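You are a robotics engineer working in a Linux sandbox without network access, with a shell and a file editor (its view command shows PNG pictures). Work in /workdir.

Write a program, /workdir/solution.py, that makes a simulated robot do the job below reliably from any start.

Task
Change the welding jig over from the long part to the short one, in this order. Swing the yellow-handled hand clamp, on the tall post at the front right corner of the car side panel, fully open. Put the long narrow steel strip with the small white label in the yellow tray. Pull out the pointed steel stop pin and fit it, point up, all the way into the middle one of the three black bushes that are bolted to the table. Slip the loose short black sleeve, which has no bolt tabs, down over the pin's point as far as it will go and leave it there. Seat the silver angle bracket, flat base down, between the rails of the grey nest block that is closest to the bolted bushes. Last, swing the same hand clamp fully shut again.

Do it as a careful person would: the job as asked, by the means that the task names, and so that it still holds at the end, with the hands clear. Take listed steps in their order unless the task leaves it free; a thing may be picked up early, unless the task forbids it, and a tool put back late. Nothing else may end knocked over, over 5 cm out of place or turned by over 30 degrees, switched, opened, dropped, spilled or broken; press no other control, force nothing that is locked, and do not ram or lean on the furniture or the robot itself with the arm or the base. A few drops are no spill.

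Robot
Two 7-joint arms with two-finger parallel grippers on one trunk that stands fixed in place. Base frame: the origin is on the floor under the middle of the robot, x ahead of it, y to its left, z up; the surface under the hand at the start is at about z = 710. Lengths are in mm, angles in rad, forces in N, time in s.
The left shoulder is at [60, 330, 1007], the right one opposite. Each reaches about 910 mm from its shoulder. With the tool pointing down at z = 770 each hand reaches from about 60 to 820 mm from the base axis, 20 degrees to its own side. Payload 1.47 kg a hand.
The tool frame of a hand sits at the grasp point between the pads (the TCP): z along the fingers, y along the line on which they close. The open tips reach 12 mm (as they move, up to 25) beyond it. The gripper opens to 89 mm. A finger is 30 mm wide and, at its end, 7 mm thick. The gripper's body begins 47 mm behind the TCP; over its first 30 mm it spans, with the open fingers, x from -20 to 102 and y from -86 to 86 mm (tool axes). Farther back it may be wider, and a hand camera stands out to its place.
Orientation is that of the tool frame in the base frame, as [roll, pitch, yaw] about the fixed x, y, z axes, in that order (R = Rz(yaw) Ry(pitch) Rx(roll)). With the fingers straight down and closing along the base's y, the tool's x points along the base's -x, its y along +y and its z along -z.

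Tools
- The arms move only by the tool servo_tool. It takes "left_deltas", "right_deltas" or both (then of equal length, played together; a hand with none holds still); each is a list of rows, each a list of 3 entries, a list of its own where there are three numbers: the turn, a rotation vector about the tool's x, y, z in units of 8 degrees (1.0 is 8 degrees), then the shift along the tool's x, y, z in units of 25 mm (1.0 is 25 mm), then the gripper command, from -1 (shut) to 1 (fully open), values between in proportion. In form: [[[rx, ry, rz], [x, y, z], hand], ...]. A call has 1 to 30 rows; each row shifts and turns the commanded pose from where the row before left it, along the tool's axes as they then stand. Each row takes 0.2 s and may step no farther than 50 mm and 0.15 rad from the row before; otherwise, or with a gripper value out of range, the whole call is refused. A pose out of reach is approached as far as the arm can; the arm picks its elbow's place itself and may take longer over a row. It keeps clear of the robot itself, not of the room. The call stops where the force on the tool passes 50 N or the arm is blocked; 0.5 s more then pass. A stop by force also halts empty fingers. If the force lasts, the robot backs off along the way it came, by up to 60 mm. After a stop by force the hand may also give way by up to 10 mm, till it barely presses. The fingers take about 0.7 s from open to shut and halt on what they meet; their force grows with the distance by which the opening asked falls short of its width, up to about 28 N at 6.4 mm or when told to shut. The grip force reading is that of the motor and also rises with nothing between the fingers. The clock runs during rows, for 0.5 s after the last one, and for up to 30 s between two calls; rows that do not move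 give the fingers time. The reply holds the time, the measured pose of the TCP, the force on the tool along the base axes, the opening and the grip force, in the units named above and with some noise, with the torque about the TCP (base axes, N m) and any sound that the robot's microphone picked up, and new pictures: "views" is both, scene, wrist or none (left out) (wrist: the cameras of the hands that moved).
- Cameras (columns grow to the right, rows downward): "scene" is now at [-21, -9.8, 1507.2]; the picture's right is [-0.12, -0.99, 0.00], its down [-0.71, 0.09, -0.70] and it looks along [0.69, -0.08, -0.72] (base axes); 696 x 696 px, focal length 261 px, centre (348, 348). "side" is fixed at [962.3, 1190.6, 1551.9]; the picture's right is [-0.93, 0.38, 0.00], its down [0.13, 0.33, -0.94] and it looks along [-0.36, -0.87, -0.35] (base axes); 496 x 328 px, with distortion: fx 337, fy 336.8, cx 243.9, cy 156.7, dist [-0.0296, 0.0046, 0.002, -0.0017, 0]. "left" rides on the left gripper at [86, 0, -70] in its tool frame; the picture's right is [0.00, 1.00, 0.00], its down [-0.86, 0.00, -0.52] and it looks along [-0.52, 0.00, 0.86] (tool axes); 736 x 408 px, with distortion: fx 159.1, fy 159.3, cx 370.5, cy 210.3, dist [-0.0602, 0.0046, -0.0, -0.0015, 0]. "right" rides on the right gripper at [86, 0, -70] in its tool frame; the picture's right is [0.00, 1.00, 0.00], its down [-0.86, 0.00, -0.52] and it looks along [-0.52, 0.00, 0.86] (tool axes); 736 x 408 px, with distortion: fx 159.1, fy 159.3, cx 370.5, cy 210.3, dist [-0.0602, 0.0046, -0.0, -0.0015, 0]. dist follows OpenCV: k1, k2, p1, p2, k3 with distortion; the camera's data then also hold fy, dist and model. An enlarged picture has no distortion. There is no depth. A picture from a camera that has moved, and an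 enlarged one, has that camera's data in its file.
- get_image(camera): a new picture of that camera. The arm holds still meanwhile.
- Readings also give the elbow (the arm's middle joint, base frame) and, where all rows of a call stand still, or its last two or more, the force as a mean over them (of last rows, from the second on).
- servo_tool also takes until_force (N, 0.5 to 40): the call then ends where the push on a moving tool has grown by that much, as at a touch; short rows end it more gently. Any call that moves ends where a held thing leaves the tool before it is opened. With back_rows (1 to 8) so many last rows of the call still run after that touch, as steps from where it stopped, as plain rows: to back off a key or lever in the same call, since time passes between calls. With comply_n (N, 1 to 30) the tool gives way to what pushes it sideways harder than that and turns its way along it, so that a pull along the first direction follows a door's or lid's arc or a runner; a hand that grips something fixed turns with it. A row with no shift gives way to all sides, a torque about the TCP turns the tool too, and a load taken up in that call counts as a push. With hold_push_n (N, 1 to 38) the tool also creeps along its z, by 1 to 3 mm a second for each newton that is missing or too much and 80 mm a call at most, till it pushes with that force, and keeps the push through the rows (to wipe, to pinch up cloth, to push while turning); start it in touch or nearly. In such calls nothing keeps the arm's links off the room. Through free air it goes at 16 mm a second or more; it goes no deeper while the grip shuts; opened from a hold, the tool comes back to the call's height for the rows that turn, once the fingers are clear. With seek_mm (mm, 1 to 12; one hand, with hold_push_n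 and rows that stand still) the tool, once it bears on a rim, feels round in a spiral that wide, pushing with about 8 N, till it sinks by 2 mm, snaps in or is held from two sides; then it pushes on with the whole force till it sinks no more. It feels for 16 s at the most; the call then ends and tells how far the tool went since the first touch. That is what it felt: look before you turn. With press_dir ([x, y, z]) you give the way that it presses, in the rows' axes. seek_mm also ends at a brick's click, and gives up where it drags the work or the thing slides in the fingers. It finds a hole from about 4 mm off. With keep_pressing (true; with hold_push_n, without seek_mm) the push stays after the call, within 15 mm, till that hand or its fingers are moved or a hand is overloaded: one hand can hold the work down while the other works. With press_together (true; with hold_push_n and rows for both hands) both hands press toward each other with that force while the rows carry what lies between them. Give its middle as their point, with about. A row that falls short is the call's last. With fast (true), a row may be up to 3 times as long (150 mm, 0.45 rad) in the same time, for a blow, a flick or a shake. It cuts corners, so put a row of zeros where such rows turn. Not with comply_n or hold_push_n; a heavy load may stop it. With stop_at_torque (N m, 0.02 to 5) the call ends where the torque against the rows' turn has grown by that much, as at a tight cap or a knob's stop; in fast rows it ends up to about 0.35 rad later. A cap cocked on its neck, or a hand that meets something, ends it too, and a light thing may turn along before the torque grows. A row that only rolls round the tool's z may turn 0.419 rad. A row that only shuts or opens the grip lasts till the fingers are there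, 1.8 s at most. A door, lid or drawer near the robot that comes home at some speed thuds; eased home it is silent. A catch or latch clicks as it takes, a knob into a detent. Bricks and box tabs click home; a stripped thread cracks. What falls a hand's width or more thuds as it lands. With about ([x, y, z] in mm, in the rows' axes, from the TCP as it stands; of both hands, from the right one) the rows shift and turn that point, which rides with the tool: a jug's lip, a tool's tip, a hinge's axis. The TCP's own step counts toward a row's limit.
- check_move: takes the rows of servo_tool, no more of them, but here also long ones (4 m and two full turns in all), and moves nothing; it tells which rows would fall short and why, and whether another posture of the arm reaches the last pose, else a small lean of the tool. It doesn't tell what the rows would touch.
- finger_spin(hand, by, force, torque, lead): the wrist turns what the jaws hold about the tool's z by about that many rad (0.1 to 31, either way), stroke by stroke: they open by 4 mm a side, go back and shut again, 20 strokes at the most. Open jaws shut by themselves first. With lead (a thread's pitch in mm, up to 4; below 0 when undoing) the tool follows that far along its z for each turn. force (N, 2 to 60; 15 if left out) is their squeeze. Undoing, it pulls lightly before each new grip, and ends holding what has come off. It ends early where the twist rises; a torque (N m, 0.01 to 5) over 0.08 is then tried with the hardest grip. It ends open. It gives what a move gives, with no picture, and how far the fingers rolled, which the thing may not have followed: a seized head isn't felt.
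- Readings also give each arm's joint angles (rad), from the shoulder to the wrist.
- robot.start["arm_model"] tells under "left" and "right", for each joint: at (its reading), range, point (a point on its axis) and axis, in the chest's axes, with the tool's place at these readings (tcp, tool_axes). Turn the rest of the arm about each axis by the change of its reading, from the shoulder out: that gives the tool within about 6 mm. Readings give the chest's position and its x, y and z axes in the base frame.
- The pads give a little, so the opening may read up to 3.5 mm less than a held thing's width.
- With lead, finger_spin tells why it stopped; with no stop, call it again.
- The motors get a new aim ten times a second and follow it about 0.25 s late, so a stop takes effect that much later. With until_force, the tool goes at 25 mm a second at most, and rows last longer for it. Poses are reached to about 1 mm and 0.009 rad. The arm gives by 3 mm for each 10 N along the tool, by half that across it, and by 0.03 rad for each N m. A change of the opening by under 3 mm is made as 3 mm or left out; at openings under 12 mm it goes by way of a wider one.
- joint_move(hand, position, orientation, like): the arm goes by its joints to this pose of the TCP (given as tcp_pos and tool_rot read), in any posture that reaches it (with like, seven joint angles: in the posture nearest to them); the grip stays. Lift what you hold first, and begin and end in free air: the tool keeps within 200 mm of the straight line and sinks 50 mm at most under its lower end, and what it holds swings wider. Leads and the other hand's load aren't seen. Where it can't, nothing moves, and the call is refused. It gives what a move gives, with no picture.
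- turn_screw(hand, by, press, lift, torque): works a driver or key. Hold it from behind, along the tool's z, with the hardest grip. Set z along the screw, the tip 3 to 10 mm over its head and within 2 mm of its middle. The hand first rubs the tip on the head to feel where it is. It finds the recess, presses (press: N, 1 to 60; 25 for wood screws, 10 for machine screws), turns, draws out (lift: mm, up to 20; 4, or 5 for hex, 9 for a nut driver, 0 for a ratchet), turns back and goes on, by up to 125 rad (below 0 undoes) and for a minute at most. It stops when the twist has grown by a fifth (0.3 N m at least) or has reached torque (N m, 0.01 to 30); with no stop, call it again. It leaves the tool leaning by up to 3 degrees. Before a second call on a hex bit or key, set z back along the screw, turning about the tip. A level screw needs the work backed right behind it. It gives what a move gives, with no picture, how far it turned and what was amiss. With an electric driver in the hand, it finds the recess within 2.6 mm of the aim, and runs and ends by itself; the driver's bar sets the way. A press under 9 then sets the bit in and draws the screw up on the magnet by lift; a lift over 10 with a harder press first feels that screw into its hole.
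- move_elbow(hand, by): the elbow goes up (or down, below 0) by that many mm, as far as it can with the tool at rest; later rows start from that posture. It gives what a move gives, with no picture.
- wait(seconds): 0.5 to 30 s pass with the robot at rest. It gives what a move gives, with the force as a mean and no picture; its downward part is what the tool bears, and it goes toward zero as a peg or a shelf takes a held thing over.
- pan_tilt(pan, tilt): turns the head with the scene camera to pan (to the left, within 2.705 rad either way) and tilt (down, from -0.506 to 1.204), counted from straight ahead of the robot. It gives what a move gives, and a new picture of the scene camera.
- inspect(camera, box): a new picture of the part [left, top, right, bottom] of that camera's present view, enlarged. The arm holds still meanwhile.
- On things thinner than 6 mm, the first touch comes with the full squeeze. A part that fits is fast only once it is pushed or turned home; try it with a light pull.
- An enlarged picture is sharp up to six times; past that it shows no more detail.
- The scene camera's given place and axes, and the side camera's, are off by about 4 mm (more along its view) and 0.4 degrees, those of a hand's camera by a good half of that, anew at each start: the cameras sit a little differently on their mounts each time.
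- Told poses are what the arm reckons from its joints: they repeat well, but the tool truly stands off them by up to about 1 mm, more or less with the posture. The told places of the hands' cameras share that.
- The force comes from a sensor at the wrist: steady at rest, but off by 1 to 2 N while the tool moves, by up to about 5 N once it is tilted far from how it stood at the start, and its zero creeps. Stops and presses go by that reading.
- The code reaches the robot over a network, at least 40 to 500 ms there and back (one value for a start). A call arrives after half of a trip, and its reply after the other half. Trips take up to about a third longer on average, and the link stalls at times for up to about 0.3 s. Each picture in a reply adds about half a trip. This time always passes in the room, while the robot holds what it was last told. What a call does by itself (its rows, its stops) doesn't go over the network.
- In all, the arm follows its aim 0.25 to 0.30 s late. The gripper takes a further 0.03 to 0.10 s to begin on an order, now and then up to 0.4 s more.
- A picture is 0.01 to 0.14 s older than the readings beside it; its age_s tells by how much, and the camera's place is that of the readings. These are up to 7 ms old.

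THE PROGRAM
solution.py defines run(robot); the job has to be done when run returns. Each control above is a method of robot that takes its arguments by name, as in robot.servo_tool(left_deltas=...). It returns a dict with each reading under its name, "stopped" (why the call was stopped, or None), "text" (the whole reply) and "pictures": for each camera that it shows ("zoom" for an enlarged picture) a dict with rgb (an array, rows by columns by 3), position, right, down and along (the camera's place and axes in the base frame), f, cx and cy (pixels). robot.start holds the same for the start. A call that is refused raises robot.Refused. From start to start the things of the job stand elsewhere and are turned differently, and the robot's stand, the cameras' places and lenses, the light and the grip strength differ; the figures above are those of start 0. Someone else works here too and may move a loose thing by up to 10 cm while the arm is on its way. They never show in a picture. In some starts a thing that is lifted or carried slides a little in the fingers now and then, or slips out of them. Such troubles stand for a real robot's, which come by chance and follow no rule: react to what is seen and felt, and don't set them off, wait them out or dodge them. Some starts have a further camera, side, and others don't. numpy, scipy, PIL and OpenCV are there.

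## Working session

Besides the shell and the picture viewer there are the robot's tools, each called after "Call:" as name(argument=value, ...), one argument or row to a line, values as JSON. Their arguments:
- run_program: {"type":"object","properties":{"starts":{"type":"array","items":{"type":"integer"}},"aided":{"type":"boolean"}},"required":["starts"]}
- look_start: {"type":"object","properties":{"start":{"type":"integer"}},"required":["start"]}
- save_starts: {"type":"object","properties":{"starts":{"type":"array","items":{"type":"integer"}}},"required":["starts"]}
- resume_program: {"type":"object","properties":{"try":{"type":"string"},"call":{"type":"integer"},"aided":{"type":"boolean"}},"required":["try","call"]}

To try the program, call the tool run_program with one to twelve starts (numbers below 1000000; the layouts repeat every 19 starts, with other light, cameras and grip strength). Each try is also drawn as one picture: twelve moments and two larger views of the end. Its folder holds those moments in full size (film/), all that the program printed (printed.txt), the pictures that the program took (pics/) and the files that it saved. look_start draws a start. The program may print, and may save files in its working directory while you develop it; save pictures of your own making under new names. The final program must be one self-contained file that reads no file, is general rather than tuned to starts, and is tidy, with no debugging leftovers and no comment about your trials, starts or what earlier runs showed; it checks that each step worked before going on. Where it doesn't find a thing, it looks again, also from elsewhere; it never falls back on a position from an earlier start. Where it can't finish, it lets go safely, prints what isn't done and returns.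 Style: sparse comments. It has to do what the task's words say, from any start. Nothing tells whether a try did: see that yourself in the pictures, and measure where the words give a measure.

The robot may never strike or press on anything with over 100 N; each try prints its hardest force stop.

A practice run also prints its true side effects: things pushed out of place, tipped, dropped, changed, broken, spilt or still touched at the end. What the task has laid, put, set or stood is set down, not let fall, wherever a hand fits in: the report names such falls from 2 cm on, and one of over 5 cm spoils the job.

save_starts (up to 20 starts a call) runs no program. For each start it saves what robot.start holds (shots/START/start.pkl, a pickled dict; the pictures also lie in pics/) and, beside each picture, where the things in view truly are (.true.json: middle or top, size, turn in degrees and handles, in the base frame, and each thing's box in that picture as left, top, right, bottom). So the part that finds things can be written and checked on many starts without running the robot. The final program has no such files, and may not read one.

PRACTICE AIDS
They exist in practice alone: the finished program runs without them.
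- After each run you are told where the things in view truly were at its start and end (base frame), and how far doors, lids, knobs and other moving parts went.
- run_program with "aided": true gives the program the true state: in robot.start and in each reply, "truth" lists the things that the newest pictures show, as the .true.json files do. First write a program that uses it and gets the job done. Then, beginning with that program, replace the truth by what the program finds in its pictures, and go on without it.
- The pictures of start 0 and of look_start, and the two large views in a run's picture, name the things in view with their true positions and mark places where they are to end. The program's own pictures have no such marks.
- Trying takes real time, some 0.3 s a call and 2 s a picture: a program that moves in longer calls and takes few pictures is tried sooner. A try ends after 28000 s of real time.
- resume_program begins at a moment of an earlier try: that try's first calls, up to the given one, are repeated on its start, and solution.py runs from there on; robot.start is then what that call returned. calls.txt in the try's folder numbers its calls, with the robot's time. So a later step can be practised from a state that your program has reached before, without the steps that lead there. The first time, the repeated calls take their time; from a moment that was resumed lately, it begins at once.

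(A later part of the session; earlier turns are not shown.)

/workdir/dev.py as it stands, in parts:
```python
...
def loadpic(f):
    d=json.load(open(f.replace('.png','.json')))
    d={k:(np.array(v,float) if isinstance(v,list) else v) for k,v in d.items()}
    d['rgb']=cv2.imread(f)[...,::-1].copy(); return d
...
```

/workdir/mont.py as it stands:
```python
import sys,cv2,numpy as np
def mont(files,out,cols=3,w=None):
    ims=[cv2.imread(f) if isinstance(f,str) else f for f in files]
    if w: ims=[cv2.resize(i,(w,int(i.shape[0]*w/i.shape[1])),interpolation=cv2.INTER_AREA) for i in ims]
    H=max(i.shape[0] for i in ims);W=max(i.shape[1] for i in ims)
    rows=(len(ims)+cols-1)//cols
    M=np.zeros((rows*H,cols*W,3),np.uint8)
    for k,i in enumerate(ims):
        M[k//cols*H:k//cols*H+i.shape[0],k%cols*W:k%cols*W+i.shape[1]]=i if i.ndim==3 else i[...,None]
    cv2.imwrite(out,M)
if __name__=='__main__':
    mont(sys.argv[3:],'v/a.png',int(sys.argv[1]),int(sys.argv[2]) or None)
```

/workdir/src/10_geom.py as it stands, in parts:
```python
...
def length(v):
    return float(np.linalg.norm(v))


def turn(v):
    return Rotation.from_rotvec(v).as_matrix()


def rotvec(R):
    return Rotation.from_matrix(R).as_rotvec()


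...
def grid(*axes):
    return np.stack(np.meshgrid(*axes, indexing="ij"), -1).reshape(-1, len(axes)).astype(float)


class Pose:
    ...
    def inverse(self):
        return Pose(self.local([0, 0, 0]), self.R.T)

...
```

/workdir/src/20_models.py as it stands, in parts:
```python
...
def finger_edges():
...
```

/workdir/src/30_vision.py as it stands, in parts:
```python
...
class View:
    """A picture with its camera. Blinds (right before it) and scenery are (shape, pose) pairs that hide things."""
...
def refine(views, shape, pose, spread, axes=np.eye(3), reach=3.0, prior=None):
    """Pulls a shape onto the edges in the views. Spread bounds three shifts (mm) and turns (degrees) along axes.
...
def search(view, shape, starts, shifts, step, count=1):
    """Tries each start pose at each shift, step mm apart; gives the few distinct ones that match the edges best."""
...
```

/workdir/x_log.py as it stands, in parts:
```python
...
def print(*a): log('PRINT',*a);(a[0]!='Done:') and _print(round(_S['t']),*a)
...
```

```bash
cd /workdir && grep -h calib runs/019_*/log.txt; head -60 runs/019_start16/log.txt | cut -c1-200; ls runs/019_start16/pics | head -20; python3 mont.py 3 600 runs/019_start16/028_bracket.jpg runs/019_start16/031_nest.jpg runs/019_start16/032_nest.jpg runs/019_start16/056_nest.jpg runs/019_start16/050_bracket.jpg runs/019_start16/052_bracket.jpg
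```

```text
   2.6 #2 calib left True [ 86.2  -1.1 -67.8]
   8.6 #4 calib right True [ 87.8   0.9 -71.9]
   5.0 #2 calib left True [ 86.7  -2.3 -72.5]
  10.2 #4 calib right True [ 86.9   0.3 -69.6]
   5.0 #2 calib left True [ 84.7  -0.8 -68.6]
  10.8 #4 calib right True [ 86.2   1.  -72.5]
   5.0 #2 calib left True [ 89.9   0.6 -74.4]
  10.4 #4 calib right True [ 85.9  -1.4 -66.9]
   5.1 #2 calib left False [ 88.7  -0.4 -74.6]
   9.9 #4 calib left False [ 89.    0.5 -74. ]
  15.7 #6 calib right True [ 84.3  -1.1 -69.9]
   5.0 #2 calib left True [ 85.2  -0.5 -69.3]
  10.6 #4 calib right True [ 85.9   0.2 -71.7]
   5.1 #2 calib left True [ 86.1  -0.7 -71.3]
  11.3 #4 calib right True [ 84.9  -0.1 -73.2]
   5.1 #2 calib left True [ 84.1  -0.6 -67.8]
  10.5 #4 calib right True [ 85.1  -0.1 -68.9]
   5.1 #2 calib left False [ 88.7  -0.4 -74.6]
   9.9 #4 calib left False [ 89.    0.5 -74. ]
  15.7 #6 calib right True [ 84.3  -1.1 -69.9]
  24.5 #12 spot tray 3 True [ 317.  -266.7  709.2] tilt 1.5 yaw 96.0 err [ 5.1  7.7 -0. ] tilt 0 yaw -84.0 
  24.5 #12 spot pin 3 True [ 535.6 -272.6  708.8] tilt 0.7 yaw -0.6 err [ 5.2  7.7 -1.2] tilt 0 yaw -90.0 
  24.5 #12 spot sleeve 3 True [370.7 -10.3 708.7] tilt 0.6 yaw 0.0 err [ 4.8  6.6 -1.3] tilt 0 yaw 151.0 
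  24.5 #12 spot strip 3 True [556.  327.3 751.6] tilt 8.7 yaw -89.6 err [0.7 6.1 3.4] tilt 10 yaw -90.0 
  24.5 #12 spot bracket 3 True [369.6 205.6 709.7] tilt 0.4 yaw -143.8 err [ 3.8  6.5 -0.3] tilt 0 yaw -144.0 
  56.9 #13 grip right 89 -> 88.9 p [ 350.4 -620.  1006.7] f [0.2 0.2 0. ] q [-1.5 -0.3  0.6  2.2  0.2  1.2  1.2]
  63.8 #17 clamp 1 [ 699.9  -74.5 1175.2] lean 18.7 yaw 5.3 err [-1.1  0.5  0.2] now -0.0 001_clamp
  68.9 #20 handle grasp (145, 88, 112)
  71.0 #22 clamp 2 [ 700.7  -73.4 1173.1] lean 19.4 yaw 5.4 err [-0.3  1.6 -1.9] now -0.0 002_clamp
  76.2 #24 feel 8 False left [-0.1  0.3  0.6] f [0.1 0.  0.1] tq [-0.3 -0.1  0.3]
  77.9 #25 grip right 0 -> 27.3 p [ 748.6  -69.2 1309.4] f [ 0.8 -0.1  0.4] q [-1.9 -0.6  1.9  1.5  0.1 -0.1  0.4]
  91.1 #28 pulled True -58.6 f [-2.1  0.6  0.4] open 27.3
  92.5 #29 grip right 89 -> 88.9 p [ 577.3  -85.9 1249.1] f [ 0.3 -0.2  0. ] q [-1.3 -0.9  1.6  2.3  0.5 -0.9  0.5]
 100.9 #34 clamp 1 [ 699.6  -72.  1174.1] lean -56.1 yaw 5.6 err [-1.4  3.  -0.9] now 75.0 003_clamp
 100.9 #34 PRINT Done: open the hand clamp
 100.9 #34 plan strip (2.0, 'left', 'w', 2.8, 'lean', 9, 'head', 1, '->', 2, -114)
 106.5 #36 sight nest False [0.48] d [0. 0. 0.] [552.5 347.1 740.5] tilt 1.0 yaw -89.8 err [2.5 7.1 0.5] 004_nest
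 106.5 #37 sight strip True [0.83] d [ 1.6 -6.1  0.8] [557.5 321.2 752.4] tilt 7.5 yaw -90.4 err [ 2.7 -0.3  4.2] tilt 10 yaw -90.0 005_strip
 106.5 #37 plan strip (1.9, 'left', 'w', 2.8, 'lean', 7, 'head', 0, '->', 2, -114)
 109.0 #39 sight nest False [0.38] d [0. 0. 0.] [552.5 347.1 740.5] tilt 1.0 yaw -89.8 err [2.5 7.1 0.5] 006_nest
 109.0 #40 sight strip True [0.85] d [ 0.3 -0.   0.5] [557.9 321.1 752.9] tilt 7.7 yaw -90.3 err [ 3.1 -0.3  4.7] tilt 10 yaw -90.0 007_strip
 113.8 #42 feel 5 False left [0.  0.4 0.2] f [ 0.1 -0.2  0.4] tq [0.4 0.2 0.1]
 115.2 #43 feel 5 False left [-0.3  0.2  0.4] f [ 0.2 -0.1  0.3] tq [0.2 0.3 0. ]
 116.6 #44 grip left 0 -> 2.9 p [558.4 276.8 789.5] f [ 0.1 -0.2  0.5] q [-0.3  0.4  0.4  2.1 -0.   0.7  0.1]
 116.6 #45 sight strip True [0.91] d [ 1.3 -1.9  1.9] [559.2 319.3 754.8] tilt 6.6 yaw -90.5 err [ 4.3 -1.4  5.6] tilt 8 yaw -90.0 008_strip
 119.5 #46 feel 20 False left [-0.1  0.2 -0.1] f [ 0.1 -0.2 -0.5] tq [0.  0.3 0. ]
 125.7 #49 in hand strip [0.77, 0.84, 0.86] d [-1.2 -0.3  3.6] [ 0.2 -1.8 -0. ] err [-0.8 -2.9  3.6] tilt 3 yaw 156.0
 125.7 #49 sight tray True [0.7] d [ -7.7 -11.2   0.9] [ 309.2 -277.9  710.2] tilt 0.0 yaw 95.7 err [-2.8 -3.9  0.9] tilt 0 yaw -84.0 009_tray
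 127.7 #51 in hand strip [0.84, 0.86, 0.89] d [-1.1  0.1  1.5] [1.5 0.3 0.5] err [-0.9 -2.1  2.1] tilt 3 yaw 156.0
 127.7 #51 sight tray True [0.64] d [3.  0.9 0.3] [ 312.2 -277.   710.5] tilt 0.0 yaw 95.9 err [ 0.2 -3.   1.2] tilt 0 yaw -84.0 010_tray
 129.7 #52 settle [-0.1  0.3 -0.2] [-0.3  0.3 -0.1]
 134.2 #53 feel 8 True left [ -0.6   1.5 -34.3] f [ 0.  -0.8  1.2] tq [ 0.2 -0.5 -0.3]
 134.2 #54 in hand strip [0.8, 0.82, 0.85] d [ 0.5 -0.1 -2.1] [ 1.1  0.2 -0.2] err [-1.  -1.8  2.7] tilt 2 yaw 157.0
 134.2 #54 sight tray True [0.65] d [-1.1 -0.5 -0.4] [ 311.1 -277.5  710. ] tilt 0.0 yaw 95.8 err [-0.9 -3.5  0.8] tilt 0 yaw -84.0 011_tray
 136.2 #55 grip left 25 -> 24.9 p [ 268.6 -260.1  751.3] f [ 0.1 -0.3  0.3] q [ 0.7  0.9  0.7  1.5 -0.6  1.  -0.4]
 139.3 #58 sight strip True [0.74, 0.74] d [-0.7 -0.7  1.2] [ 312.6 -279.6  719. ] tilt 2.3 yaw 156.0 err [-1.9 -2.7  5. ] tilt 0 yaw 156.0 012_strip
 139.3 #58 PRINT Done: put the strip in the tray
 139.3 #58 plan pin (1.0, 'right', 'w', 18, 'lean', 1, 'head', 14, '->', 1, 45)
 155.4 #63 sight bush True [0.76] d [-4.3 -7.9  0.7] [ 530.3 -279.8  709.6] tilt 0.0 yaw -0.0 err [   0.3 -379.8   -0.4] 013_bush
 155.4 #64 sight pin True [0.76, 0.38] d [-0.8  0.8  1.9] [ 530.5 -279.7  710.7] tilt 0.2 yaw -0.6 err [0.5 0.2 0.7] tilt 0 yaw -90.0 014_pin
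 155.4 #64 plan pin (0.7, 'right', 'w', 18, 'lean', 0, 'head', -1, '->', 1, 45)
 159.5 #67 sight pin True [0.79, 0.79] d [-0.3 -0.1  0.2] [ 530.2 -279.8  710.9] tilt 0.4 yaw -0.6 err [0.4 0.2 0.9] tilt 0 yaw -90.0 015_pin
 163.8 #69 feel 5 False left [-0.3  0.2 -0.1] f [-0.2  0.4  0. ] tq [-0.5 -0.5  0.1]
 165.3 #70 feel 5 False left [-0.5  0.  -0.3] f [-0.1  0.3  0.2] tq [-0.4 -0.3  0.1]
 166.7 #71 grip right 0 -> 17.6 p [ 531.2 -280.1  775.2] f [0.  0.4 0.3] q [-0.6  0.4  0.7  2.2 -0.5  0.7  0.5]
 169.0 #72 feel 20 False left [-0.2  0.9  0.2] f [-0.5  0.2 -0.8] tq [-0.2 -0.9  0. ]
 173.7 #75 in hand pin [0.93, 0.94, 0.94] d [-0.2  0.1 -0.1] [ 0.1 -0.4 -0. ] err [ 0.1 -0.4  1.3] tilt 1 yaw -44.0
 173.7 #75 sight bush True [0.74] d [0.2 0.3 1. ] [530.1  99.9 709.6] tilt 0.0 yaw 180.0 err [ 0.1 -0.1 -0.4] 016_bush
 175.7 #77 in hand pin [0.91, 0.93, 0.93] d [ 0.2 -0.  -0.2] [ 0.  -0.3  0. ] err [ 0.7 -0.4  1.7] tilt 1 yaw -44.0
 175.7 #77 sight bush True [0.74] d [0.3 0.3 0.1] [530.3 100.1 709.7] tilt 0.0 yaw -179.9 err [ 0.3  0.1 -0.3] 017_bush
 177.8 #78 settle [0.3 0.4 0.8] [-0.2  0.3  0.1]
 181.9 #79 feel 8 True left [ -0.1  -0.8 -35. ] f [-0.4 -0.1  0.3] tq [-0.3 -0.3  0.1]
 183.2 #80 grip right 40 -> 40.0 p [530.7 100.2 776. ] f [-0.2  0.7  0.1] q [ 0.2  0.9  0.7  1.4 -0.7  1.   0.3]
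 186.2 #83 sight pin True [0.74, 0.74] d [-0.4  0.   0.4] [530.4 101.1 712. ] tilt 0.4 yaw 45.0 err [0.7 0.3 2. ] tilt 0 yaw -44.0 018_pin
 186.2 #83 PRINT Done: fit the pin into the middle bush
 186.2 #83 plan sleeve (0.1, 'left', 'w', 41, 'lean', 1, 'head', -45, '->', 0, -15)
 200.8 #87 sight sleeve True [0.89] d [ 0.8 -1.7  4.2] [367.4 -19.7 712.9] tilt 1.1 yaw -0.0 err [ 1.3 -2.9  2.9] tilt 0 yaw 151.0 019_sleeve
000_left.json
000_left.png
000_right.json
000_right.png
000_scene.json
000_scene.png
000_side.json
000_side.png
003_zoom.json
003_zoom.png
005_zoom.json
005_zoom.png
009_zoom.json
009_zoom.png
010_scene.json
010_scene.png
011_zoom.json
011_zoom.png
014_zoom.json
014_zoom.png
```

View /workdir/v/a.png

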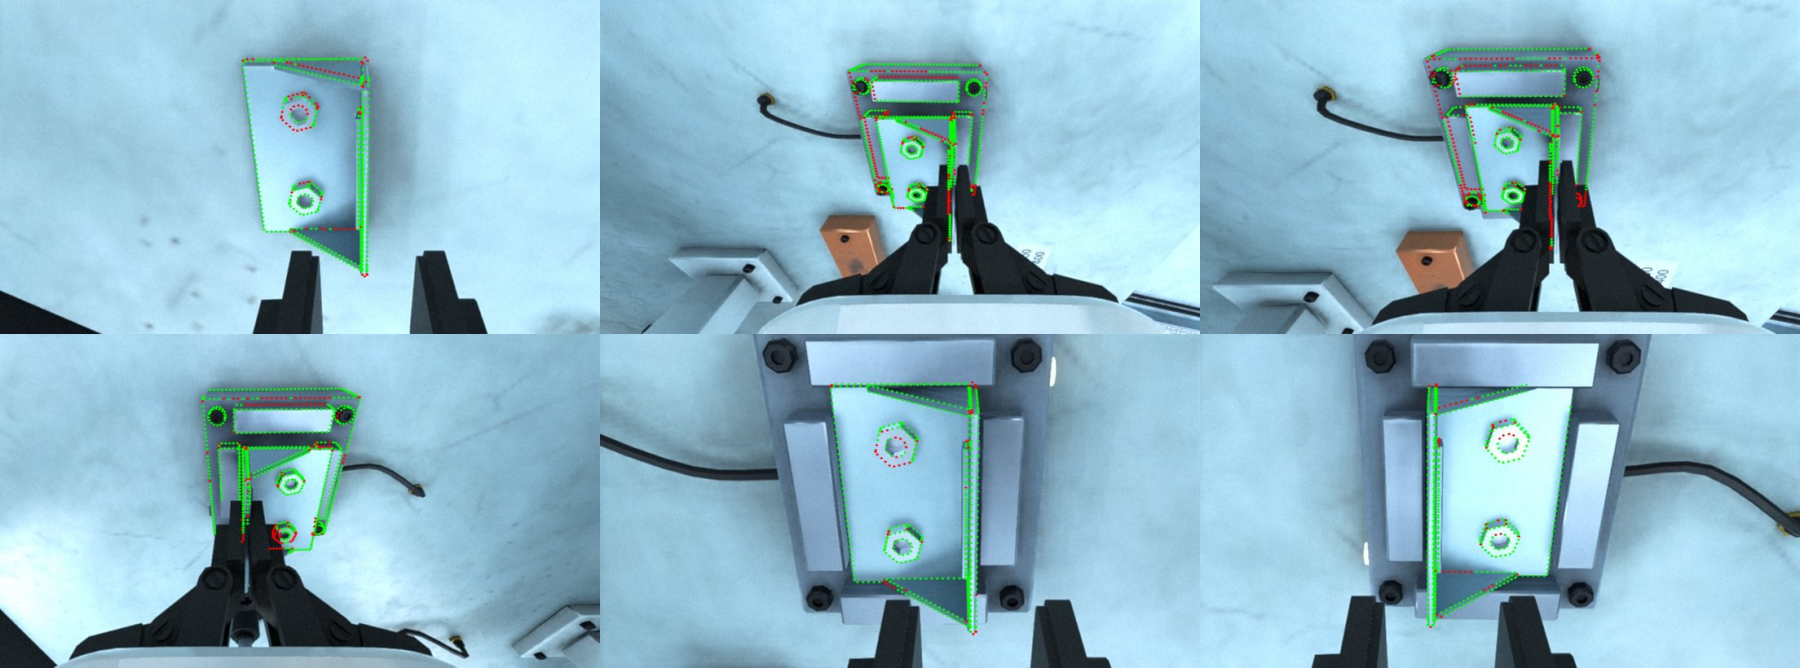

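```bash
cd /workdir && cat devv.py; cat runs/019_start16/calls.txt | head -8 | cut -c1-200; cat runs/019_start16/pics/003_zoom.json; python3 mont.py 3 600 runs/019_start16/pics/003_zoom.png runs/019_start16/pics/005_zoom.png runs/019_start16/pics/009_zoom.png
```

```text
import sys,json,glob,pickle,time,copy
for _f in sorted(glob.glob('/workdir/src/*.py')): exec(compile(open(_f).read(),_f,'exec'))
from dev import loadpic,truth
from mont import mont
np.set_printoptions(precision=1,suppress=True,linewidth=170)
def draw(view,items,k=1,crop=None,size=None,gamma=1):
    im=cv2.resize(view.rgb[...,::-1],None,fx=k,fy=k,interpolation=cv2.INTER_CUBIC).copy();allp=[]
    if gamma!=1: im=(255*(im/255.)**gamma).astype(np.uint8)
    for sh,pose in items:
        pts,px,n=view.edges(sh,pose)
        if not len(px): continue
        off,sure=view.offsets(px,n,max(1.6,.6*view.scale(pose.p)));allp.append(px)
        for (u,v),s in zip((px+.5)*k-.5,sure): cv2.circle(im,(int(round(u*16)),int(round(v*16))),16,(0,255,0) if s>.3 else (0,0,255),-1,cv2.LINE_AA,4)
    if crop and allp:
        a=np.vstack(allp)*k;lo=np.maximum(a.min(0)-crop,0).astype(int);hi=(a.max(0)+crop).astype(int);im=im[lo[1]:hi[1],lo[0]:hi[0]]
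    if size: f=size/max(im.shape[:2]);im=cv2.resize(im,None,fx=f,fy=f,interpolation=cv2.INTER_AREA)
    return im
def bundle(build,x0,sig,bands=(3,2,1.5,1,.7,.6,.5,.5),show=lambda n:True):
    names=list(x0);x=np.array([x0[n] for n in names],float);x00=x.copy();sg=np.array([sig.get(n,3.) for n in names])
    for band in bands:
        base=build(dict(zip(names,x)));obs=[]
        for v,sh,po in base:
            P,T=sh.edges_all(po.local(v.camera.p));ok=~sh.hides(P,po.local(v.camera.p))&v.clear(po.at(P))
            px=v.project(po.at(P));al=unit(v.project(po.at(P+.1*T))-px);n=al[:,::-1]*[1,-1];w=max(band*v.scale(po.p),1.6)
            off,sure=v.offsets(np.clip(px,-50,2000),n,w);obs.append((px,n,off,np.sqrt(sure*ok/(1+(2.5*off/w)**2))/(.7*w),ok,sure))
        J=[]
        for i in range(len(x)):
            xx=x.copy();xx[i]+=1e-3;col=[]
            for (v,sh,po),(px,n,off,w,ok,_) in zip(build(dict(zip(names,xx))),obs):
                P,T=sh.edges_all(po.local(v.camera.p))
                col.append(np.sum((v.project(po.at(P))-px)*n,1)*1e3*w if len(P)==len(px) else 0*w)
            J.append(np.concatenate(col))
        J=np.vstack([np.array(J).T,np.diag(1/sg)]);r=np.r_[np.concatenate([o[2]*o[3] for o in obs]),(x00-x)/sg]
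        x+=np.linalg.lstsq(J,r,rcond=None)[0]
    sd=np.sqrt(np.diag(np.linalg.inv(J.T@J)))
    print(' '.join(f'{n}={v:.2f}({s:.2f})' for n,v,s in zip(names,x,sd) if show(n)));print('support',[round(float(o[5][o[4]].mean()),2) for o in obs])
    return dict(zip(names,x))
def edges_all(self,eye):
    points, tangents = [self.points], [self.tangents]
    for frame, r0, z0, r1, z1 in self.cones:
        e = frame.local(eye)
        reach = (r0 + (r1 - r0) * (e[2] - z0) / (z1 - z0)) / (length(e[:2]) + 1e-9)
        for sign in (-1, 1) if abs(reach) < 1 else ():
            out = ring(1, 1, azimuth(e) + sign * np.arccos(reach))[0]
            a, b = frame.at([r0 * out + z0 * Z, r1 * out + z1 * Z])
            points.append(self.samples(a, b));tangents.append(np.tile(unit(b - a), (len(points[-1]), 1)))
    return np.vstack(points), np.vstack(tangents)
Shape.edges_all=edges_all
def withmount(v,x,s=''):
    w=copy.copy(v);w.camera=v.camera@Pose([x[s+'mx'],x[s+'my'],x[s+'mz']],turn(rad([x[s+'rx'],x[s+'ry'],x[s+'rz']])));return w
M0=dict(mx=0,my=0,mz=0,rx=0,ry=0,rz=0);MS=dict(mx=3,my=3,mz=4,rx=.3,ry=.3,rz=.3)
STARTS=[1,3,4,5,6,7,8,9,10,12,17,18]
def survey(s): return pickle.load(open(f'/workdir/runs/008_start{s}/survey.pkl','rb'))
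def shotview(d): return View(d['pic'],Pose(*d['cam']),[(fingers(d['open']),Pose(*d['tool']))])
def tpose(T,name,dz=None):
    t=T[name];c=np.array(t.get('centre',t.get('top')),float)
    if 'foot_top_z' in t: c[2]=t['foot_top_z'][0]
    return Pose(c,turn(rad(t['yaw'])*Z))
def logged(f):
    d=pickle.load(open(f,'rb'));v=View.__new__(View);v.rgb=cv2.imdecode(d['png'],1);v.camera=Pose(*d['cam']);v.focal=d['focal'];v.centre=d['centre'];v.distortion=None
    v.size=np.array(v.rgb.shape[1::-1]);v.blinds=[(fingers(d['open']),Pose(*t)) for t in d['tool']] if d['open'] else [];v.scenery=[];v.maps={}
    return v,d
MAKE=dict(strip=make_strip,pin=make_pin,sleeve=make_sleeve,bracket=make_bracket,tray=make_tray,bush=make_bush,nest=make_nest,clamp=Clamp)
TH={k:m() for k,m in MAKE.items()}
def staged(f,name):
    v,d=logged(f);p=Pose(*d['poses'][name])
    v.scenery=[(TH[n].shape,Pose(a,b)) for n,a,b in d['known'] if not(n==name and length(a-p.p)<1e-6)]
    return v,d,p
1 5.1 s joint_move
2 5.4 s inspect
3 9.9 s servo_tool
4 10.2 s inspect
5 15.7 s joint_move
6 16.0 s inspect
7 17.6 s pan_tilt
8 18.1 s inspect
{"position": [300.6, 690.1, 1078.0], "right": [0.8182, 0.5749, -0.0016], "down": [0.4932, -0.7005, 0.5159], "along": [0.2955, -0.4229, -0.8566], "f": 498.2, "cx": 371.9, "cy": 7.3, "age_s": 0.045}
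```

View /workdir/v/a.png

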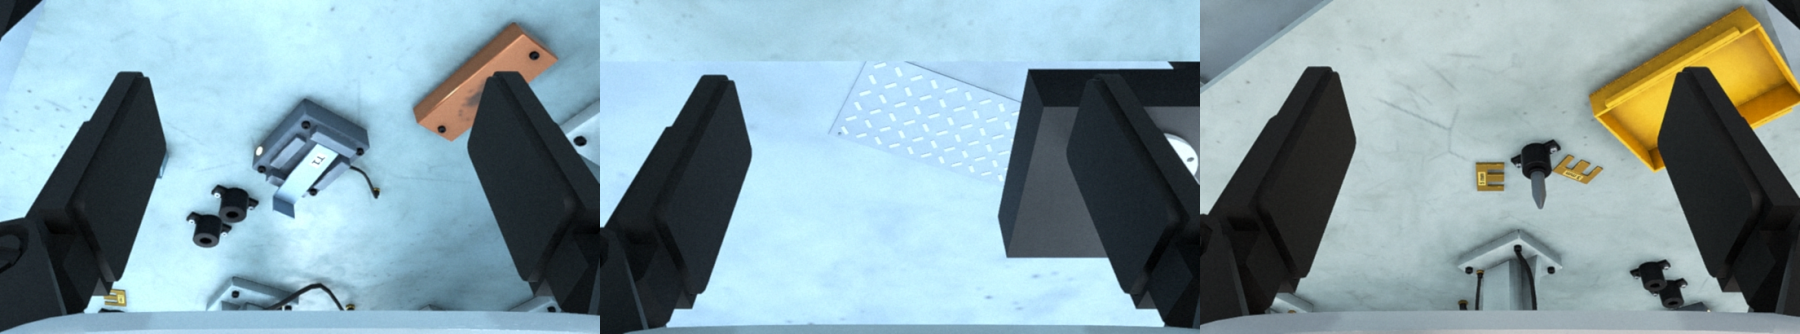

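```bash
cd /workdir && cat dev.py | head -30; cat > t13.py <<'E'
from devv import *
import re,os
rows=[]
def cal(pic,mode):
    v=View(pic)
    # nominal tool pose from the told camera
    Rm=np.column_stack([[0,1,0],[-0.8572,0,-0.515],[-0.515,0,0.8572]]);mount=Pose([86,0,-70],turn(rotvec(Rm)))
    tool=v.camera@mount.inverse()
    if mode==0: seen,s=refine([v],finger_edges(),tool,[3,3,3,.4,.4,.4],tool.R,reach=4)
    else:
        sh=finger_edges()
        p=search(v,sh,[tool],grid(*[np.arange(-8,8.1,1)]*3)@tool.R.T,1)[0][1]
        seen,s=refine([v],sh,p,[3,3,3,.4,.4,.4],tool.R,1.5,tool)
    m=seen.inverse()@v.camera
    return m.p,round(s,2),np.degrees(rotvec(m.R@mount.R.T)),v,seen
for run in sorted(glob.glob('runs/01[6-9]_*')):
    z=sorted(glob.glob(run+'/pics/*_zoom.png'))[:3]
    for f in z:
        pic=loadpic(f)
        if pic['position'][2]>1300: continue
        a=cal(pic,0);t=time.time();b=cal(pic,1)
        print(f[5:],*a[:2],'|',*b[:3],round(time.time()-t,2),'  <<<' if length(a[0]-b[0])>.3 else '')
E
python3 t13.py
```

```text
import numpy as np, pickle, json, glob, cv2
from scipy.spatial.transform import Rotation as Rot
from scipy.optimize import least_squares
np.set_printoptions(precision=2, suppress=True, linewidth=160)
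def rv(v): return Rot.from_rotvec(v).as_matrix()
def unit(v): v=np.asarray(v,float); return v/np.linalg.norm(v)
def rz(a): return rv([0,0,a])
DOWN=np.diag([-1.,1,-1])
def tool(yaw,lean=0.):
    # lean>0: fingers point outward along heading yaw
    return rz(yaw)@rv([0,-lean,0])@DOWN
class Kin:
    def __init__(s,start,h):
        m=start['arm_model'][h]; s.at=np.array(m['at']); s.rng=np.array(m['range'])
        c=np.array(start['chest position'])
        s.pt=np.array(m['point'])+c; s.ax=np.array([unit(a) for a in m['axis']]); s.tcp=np.array(m['tcp'])+c; s.R=np.array(m['tool_axes']).T
    def fk(s,q):
        R=np.eye(3);t=np.zeros(3);P=[];A=[]
        for i in range(7):
            p=R@s.pt[i]+t;a=R@s.ax[i];P.append(p);A.append(a)
            Q=rv(a*(q[i]-s.at[i]));R=Q@R;t=Q@(t-p)+p
        return R@s.tcp+t,R@s.R,np.array(P),np.array(A)
    def ik(s,p,R,q0,it=100):
        q=np.array(q0,float)
        for k in range(it):
            x,Q,P,A=s.fk(q)
            e=np.r_[p-x,300*Rot.from_matrix(R@Q.T).as_rotvec()]
            if np.linalg.norm(e)<.2: break
            J=np.vstack([np.cross(A,x-P).T,300*A.T])
            dq=J.T@np.linalg.solve(J@J.T+100*np.eye(6),e)
016_start12/pics/003_zoom.png [ 87.7   0.6 -72.5] 1.0 | [ 87.7   0.6 -72.5] 1.0 [-0.4  0.1 -0.2] 0.09 
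016_start12/pics/006_zoom.png [ 84.4   2.1 -69.2] 1.0 | [ 84.4   2.1 -69.2] 1.0 [-0.1 -0.3 -0.3] 0.09 
016_start18/pics/003_zoom.png [ 85.1  -0.6 -73.5] 1.0 | [ 85.1  -0.6 -73.5] 1.0 [ 0.1 -0.2 -0. ] 0.06 
016_start18/pics/006_zoom.png [ 86.1  -0.7 -71.2] 1.0 | [ 86.1  -0.7 -71.2] 1.0 [ 0.1 -0.2  0.2] 0.06 
016_start2/pics/003_zoom.png [ 86.1  -0.6 -71.4] 1.0 | [ 86.1  -0.6 -71.4] 1.0 [-0. -0. -0.] 0.06 
016_start2/pics/006_zoom.png [ 84.9  -0.1 -73.2] 1.0 | [ 84.9  -0.1 -73.2] 1.0 [ 0.1 -0.3 -0. ] 0.07 
016_start3/pics/002_zoom.png [ 86.8  -1.2 -72.6] 1.0 | [ 86.8  -1.2 -72.6] 1.0 [-0.   0.   0.3] 0.07 
016_start3/pics/005_zoom.png [ 86.3  -0.4 -74.2] 1.0 | [ 86.3  -0.4 -74.2] 1.0 [ 0.2 -0.1  0.2] 0.07 
016_start4/pics/003_zoom.png [ 88.    1.1 -73.2] 1.0 | [ 88.    1.1 -73.2] 1.0 [-0.2  0.1 -0.2] 0.07 
016_start4/pics/006_zoom.png [ 85.4   1.6 -68.1] 0.98 | [ 85.4   1.6 -68.1] 0.98 [ 0.  -0.1 -0.4] 0.07 
016_start5/pics/003_zoom.png [ 86.    1.2 -72.5] 1.0 | [ 86.    1.2 -72.5] 1.0 [-0.2 -0.1 -0.2] 0.07 
016_start5/pics/006_zoom.png [ 85.4   1.  -70.6] 1.0 | [ 85.4   1.  -70.6] 1.0 [-0.2 -0.  -0.1] 0.07 
016_start8/pics/003_zoom.png [ 84.5  -1.4 -68.6] 1.0 | [ 84.5  -1.4 -68.6] 1.0 [ 0.3 -0.2  0.1] 0.07 
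016_start8/pics/006_zoom.png [ 84.2   0.6 -71.5] 1.0 | [ 84.2   0.6 -71.5] 1.0 [-0.2 -0.4  0.1] 0.07 
016_start9/pics/002_zoom.png [ 86.3  -0.1 -73.7] 1.0 | [ 86.3  -0.1 -73.7] 1.0 [-0.1 -0.  -0.2] 0.09 
016_start9/pics/005_zoom.png [ 85.2   1.2 -71.2] 1.0 | [ 85.2   1.2 -71.2] 1.0 [-0.3 -0.1  0.1] 0.07 
018_start10/pics/003_zoom.png [ 85.2  -1.3 -66.9] 1.0 | [ 85.2  -1.3 -66.9] 1.0 [ 0.  -0.2  0.1] 0.07 
018_start10/pics/006_zoom.png [ 87.5   1.1 -72.9] 1.0 | [ 87.5   1.1 -72.9] 1.0 [-0.1 -0.   0.1] 0.07 
018_start11/pics/003_zoom.png [ 84.6  -0.8 -68.7] 1.0 | [ 84.6  -0.8 -68.7] 1.0 [-0.2 -0.3  0.2] 0.08 
018_start11/pics/006_zoom.png [ 86.1   1.1 -72.5] 1.0 | [ 86.1   1.1 -72.5] 1.0 [-0.  -0.  -0.1] 0.08 
018_start13/pics/003_zoom.png [ 89.7   0.5 -74.6] 0.98 | [ 89.7   0.5 -74.6] 0.98 [ 0.   0.4 -0.1] 0.08 
018_start13/pics/006_zoom.png [ 85.8  -1.4 -67.1] 1.0 | [ 85.8  -1.4 -67.1] 1.0 [0.4 0.1 0.2] 0.07 
018_start14/pics/003_zoom.png [ 85.7   0.4 -72.1] 1.0 | [ 85.7   0.4 -72.1] 1.0 [-0.2 -0.2 -0.1] 0.08 
018_start14/pics/006_zoom.png [ 86.   -0.  -69.9] 1.0 | [ 86.   -0.  -69.9] 1.0 [-0.  -0.1  0.2] 0.08 
018_start15/pics/003_zoom.png [ 86.7   0.9 -67.9] 0.96 | [ 86.7   0.9 -67.9] 0.96 [-0.2  0.1  0.1] 0.07 
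018_start15/pics/006_zoom.png [ 84.7   0.4 -70.1] 1.0 | [ 84.7   0.4 -70.1] 1.0 [ 0.3 -0.3 -0.3] 0.07 
018_start16/pics/003_zoom.png [ 88.3  -0.5 -74.6] 0.51 | [ 84.7  -2.9 -71.4] 1.0 [ 0.3 -0.2  0.3] 0.07   <<<
018_start16/pics/005_zoom.png [ 87.8  -0.9 -68.1] 0.33 | [ 84.6  -3.1 -71.6] 0.99 [ 0.2 -0.1  0.3] 0.07   <<<
018_start16/pics/009_zoom.png [ 84.2  -1.1 -69.9] 1.0 | [ 84.2  -1.1 -69.9] 1.0 [ 0.1 -0.3  0.1] 0.07 
018_start17/pics/003_zoom.png [ 85.2  -0.6 -69.3] 1.0 | [ 85.2  -0.6 -69.3] 1.0 [-0.2 -0.3  0.1] 0.07 
018_start17/pics/006_zoom.png [ 85.9   0.1 -71.7] 0.98 | [ 85.9   0.1 -71.7] 0.98 [ 0.2 -0.1 -0. ] 0.06 
018_start2/pics/003_zoom.png [ 86.1  -0.6 -71.4] 1.0 | [ 86.1  -0.6 -71.4] 1.0 [-0. -0. -0.] 0.06 
018_start2/pics/006_zoom.png [ 84.9  -0.1 -73.2] 1.0 | [ 84.9  -0.1 -73.2] 1.0 [ 0.1 -0.3 -0. ] 0.08 
018_start4/pics/003_zoom.png [ 88.    1.1 -73.2] 1.0 | [ 88.    1.1 -73.2] 1.0 [-0.2  0.1 -0.2] 0.06 
018_start4/pics/006_zoom.png [ 85.4   1.5 -68.1] 0.98 | [ 85.4   1.5 -68.1] 0.98 [ 0.  -0.1 -0.4] 0.07 
018_start6/pics/003_zoom.png [ 85.    0.1 -70.6] 0.98 | [ 85.    0.1 -70.6] 0.98 [ 0.1 -0.2 -0.3] 0.07 
018_start6/pics/006_zoom.png [ 90.   -2.6 -71.4] 0.98 | [ 90.   -2.7 -71.4] 0.98 [0.1 0.2 0.3] 0.07 
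018_start7/pics/003_zoom.png [ 84.1  -0.6 -67.8] 0.99 | [ 84.1  -0.6 -67.8] 0.99 [ 0.1 -0.4  0. ] 0.07 
018_start7/pics/006_zoom.png [ 85.1  -0.1 -69. ] 1.0 | [ 85.1  -0.1 -69. ] 1.0 [ 0.2 -0.3 -0. ] 0.06 
019_start0/pics/002_zoom.png [ 86.1  -1.1 -67.9] 1.0 | [ 86.1  -1.1 -67.9] 1.0 [0.2 0.1 0.1] 0.07 
019_start0/pics/005_zoom.png [ 87.7   0.8 -72. ] 1.0 | [ 87.7   0.8 -72. ] 1.0 [-0.1  0.1  0.2] 0.07 
019_start1/pics/002_zoom.png [ 86.7  -2.3 -72.5] 0.99 | [ 86.7  -2.3 -72.5] 0.99 [0.2 0.  0.2] 0.07 
019_start1/pics/006_zoom.png [ 86.9   0.4 -69.6] 1.0 | [ 86.9   0.4 -69.6] 1.0 [ 0.1 -0.  -0.1] 0.06 
019_start11/pics/003_zoom.png [ 84.6  -0.8 -68.7] 0.99 | [ 84.6  -0.8 -68.7] 0.99 [-0.2 -0.3  0.2] 0.07 
019_start11/pics/006_zoom.png [ 86.1   1.1 -72.6] 1.0 | [ 86.1   1.1 -72.6] 1.0 [-0.1 -0.  -0.1] 0.07 
019_start13/pics/002_zoom.png [ 89.8   0.5 -74.6] 0.99 | [ 89.8   0.5 -74.6] 0.99 [ 0.   0.4 -0.1] 0.07 
019_start13/pics/006_zoom.png [ 85.8  -1.4 -67.1] 1.0 | [ 85.8  -1.4 -67.1] 1.0 [0.4 0.1 0.2] 0.06 
019_start16/pics/003_zoom.png [ 88.4  -0.4 -74.6] 0.52 | [ 84.7  -2.9 -71.4] 1.0 [ 0.3 -0.1  0.3] 0.07   <<<
019_start16/pics/005_zoom.png [ 87.7  -0.9 -68.2] 0.34 | [ 84.6  -3.  -71.5] 0.99 [ 0.2 -0.1  0.3] 0.06   <<<
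019_start16/pics/009_zoom.png [ 84.2  -1.1 -69.9] 1.0 | [ 84.2  -1.1 -69.9] 1.0 [ 0.1 -0.3  0.1] 0.07 
019_start17/pics/003_zoom.png [ 85.2  -0.6 -69.3] 1.0 | [ 85.2  -0.6 -69.3] 1.0 [-0.2 -0.3  0.1] 0.06 
019_start17/pics/006_zoom.png [ 85.8   0.1 -71.7] 0.99 | [ 85.8   0.1 -71.7] 0.99 [ 0.1 -0.1 -0. ] 0.07 
019_start2/pics/003_zoom.png [ 86.   -0.6 -71.4] 1.0 | [ 86.   -0.6 -71.4] 1.0 [-0. -0. -0.] 0.07 
019_start2/pics/006_zoom.png [ 84.8  -0.1 -73.2] 1.0 | [ 84.8  -0.1 -73.2] 1.0 [ 0.  -0.3 -0. ] 0.07 
019_start7/pics/003_zoom.png [ 84.1  -0.6 -67.8] 1.0 | [ 84.1  -0.6 -67.8] 1.0 [ 0.1 -0.4  0. ] 0.06 
019_start7/pics/006_zoom.png [ 85.1  -0.2 -69. ] 1.0 | [ 85.1  -0.2 -69. ] 1.0 [ 0.2 -0.3 -0. ] 0.06 
```

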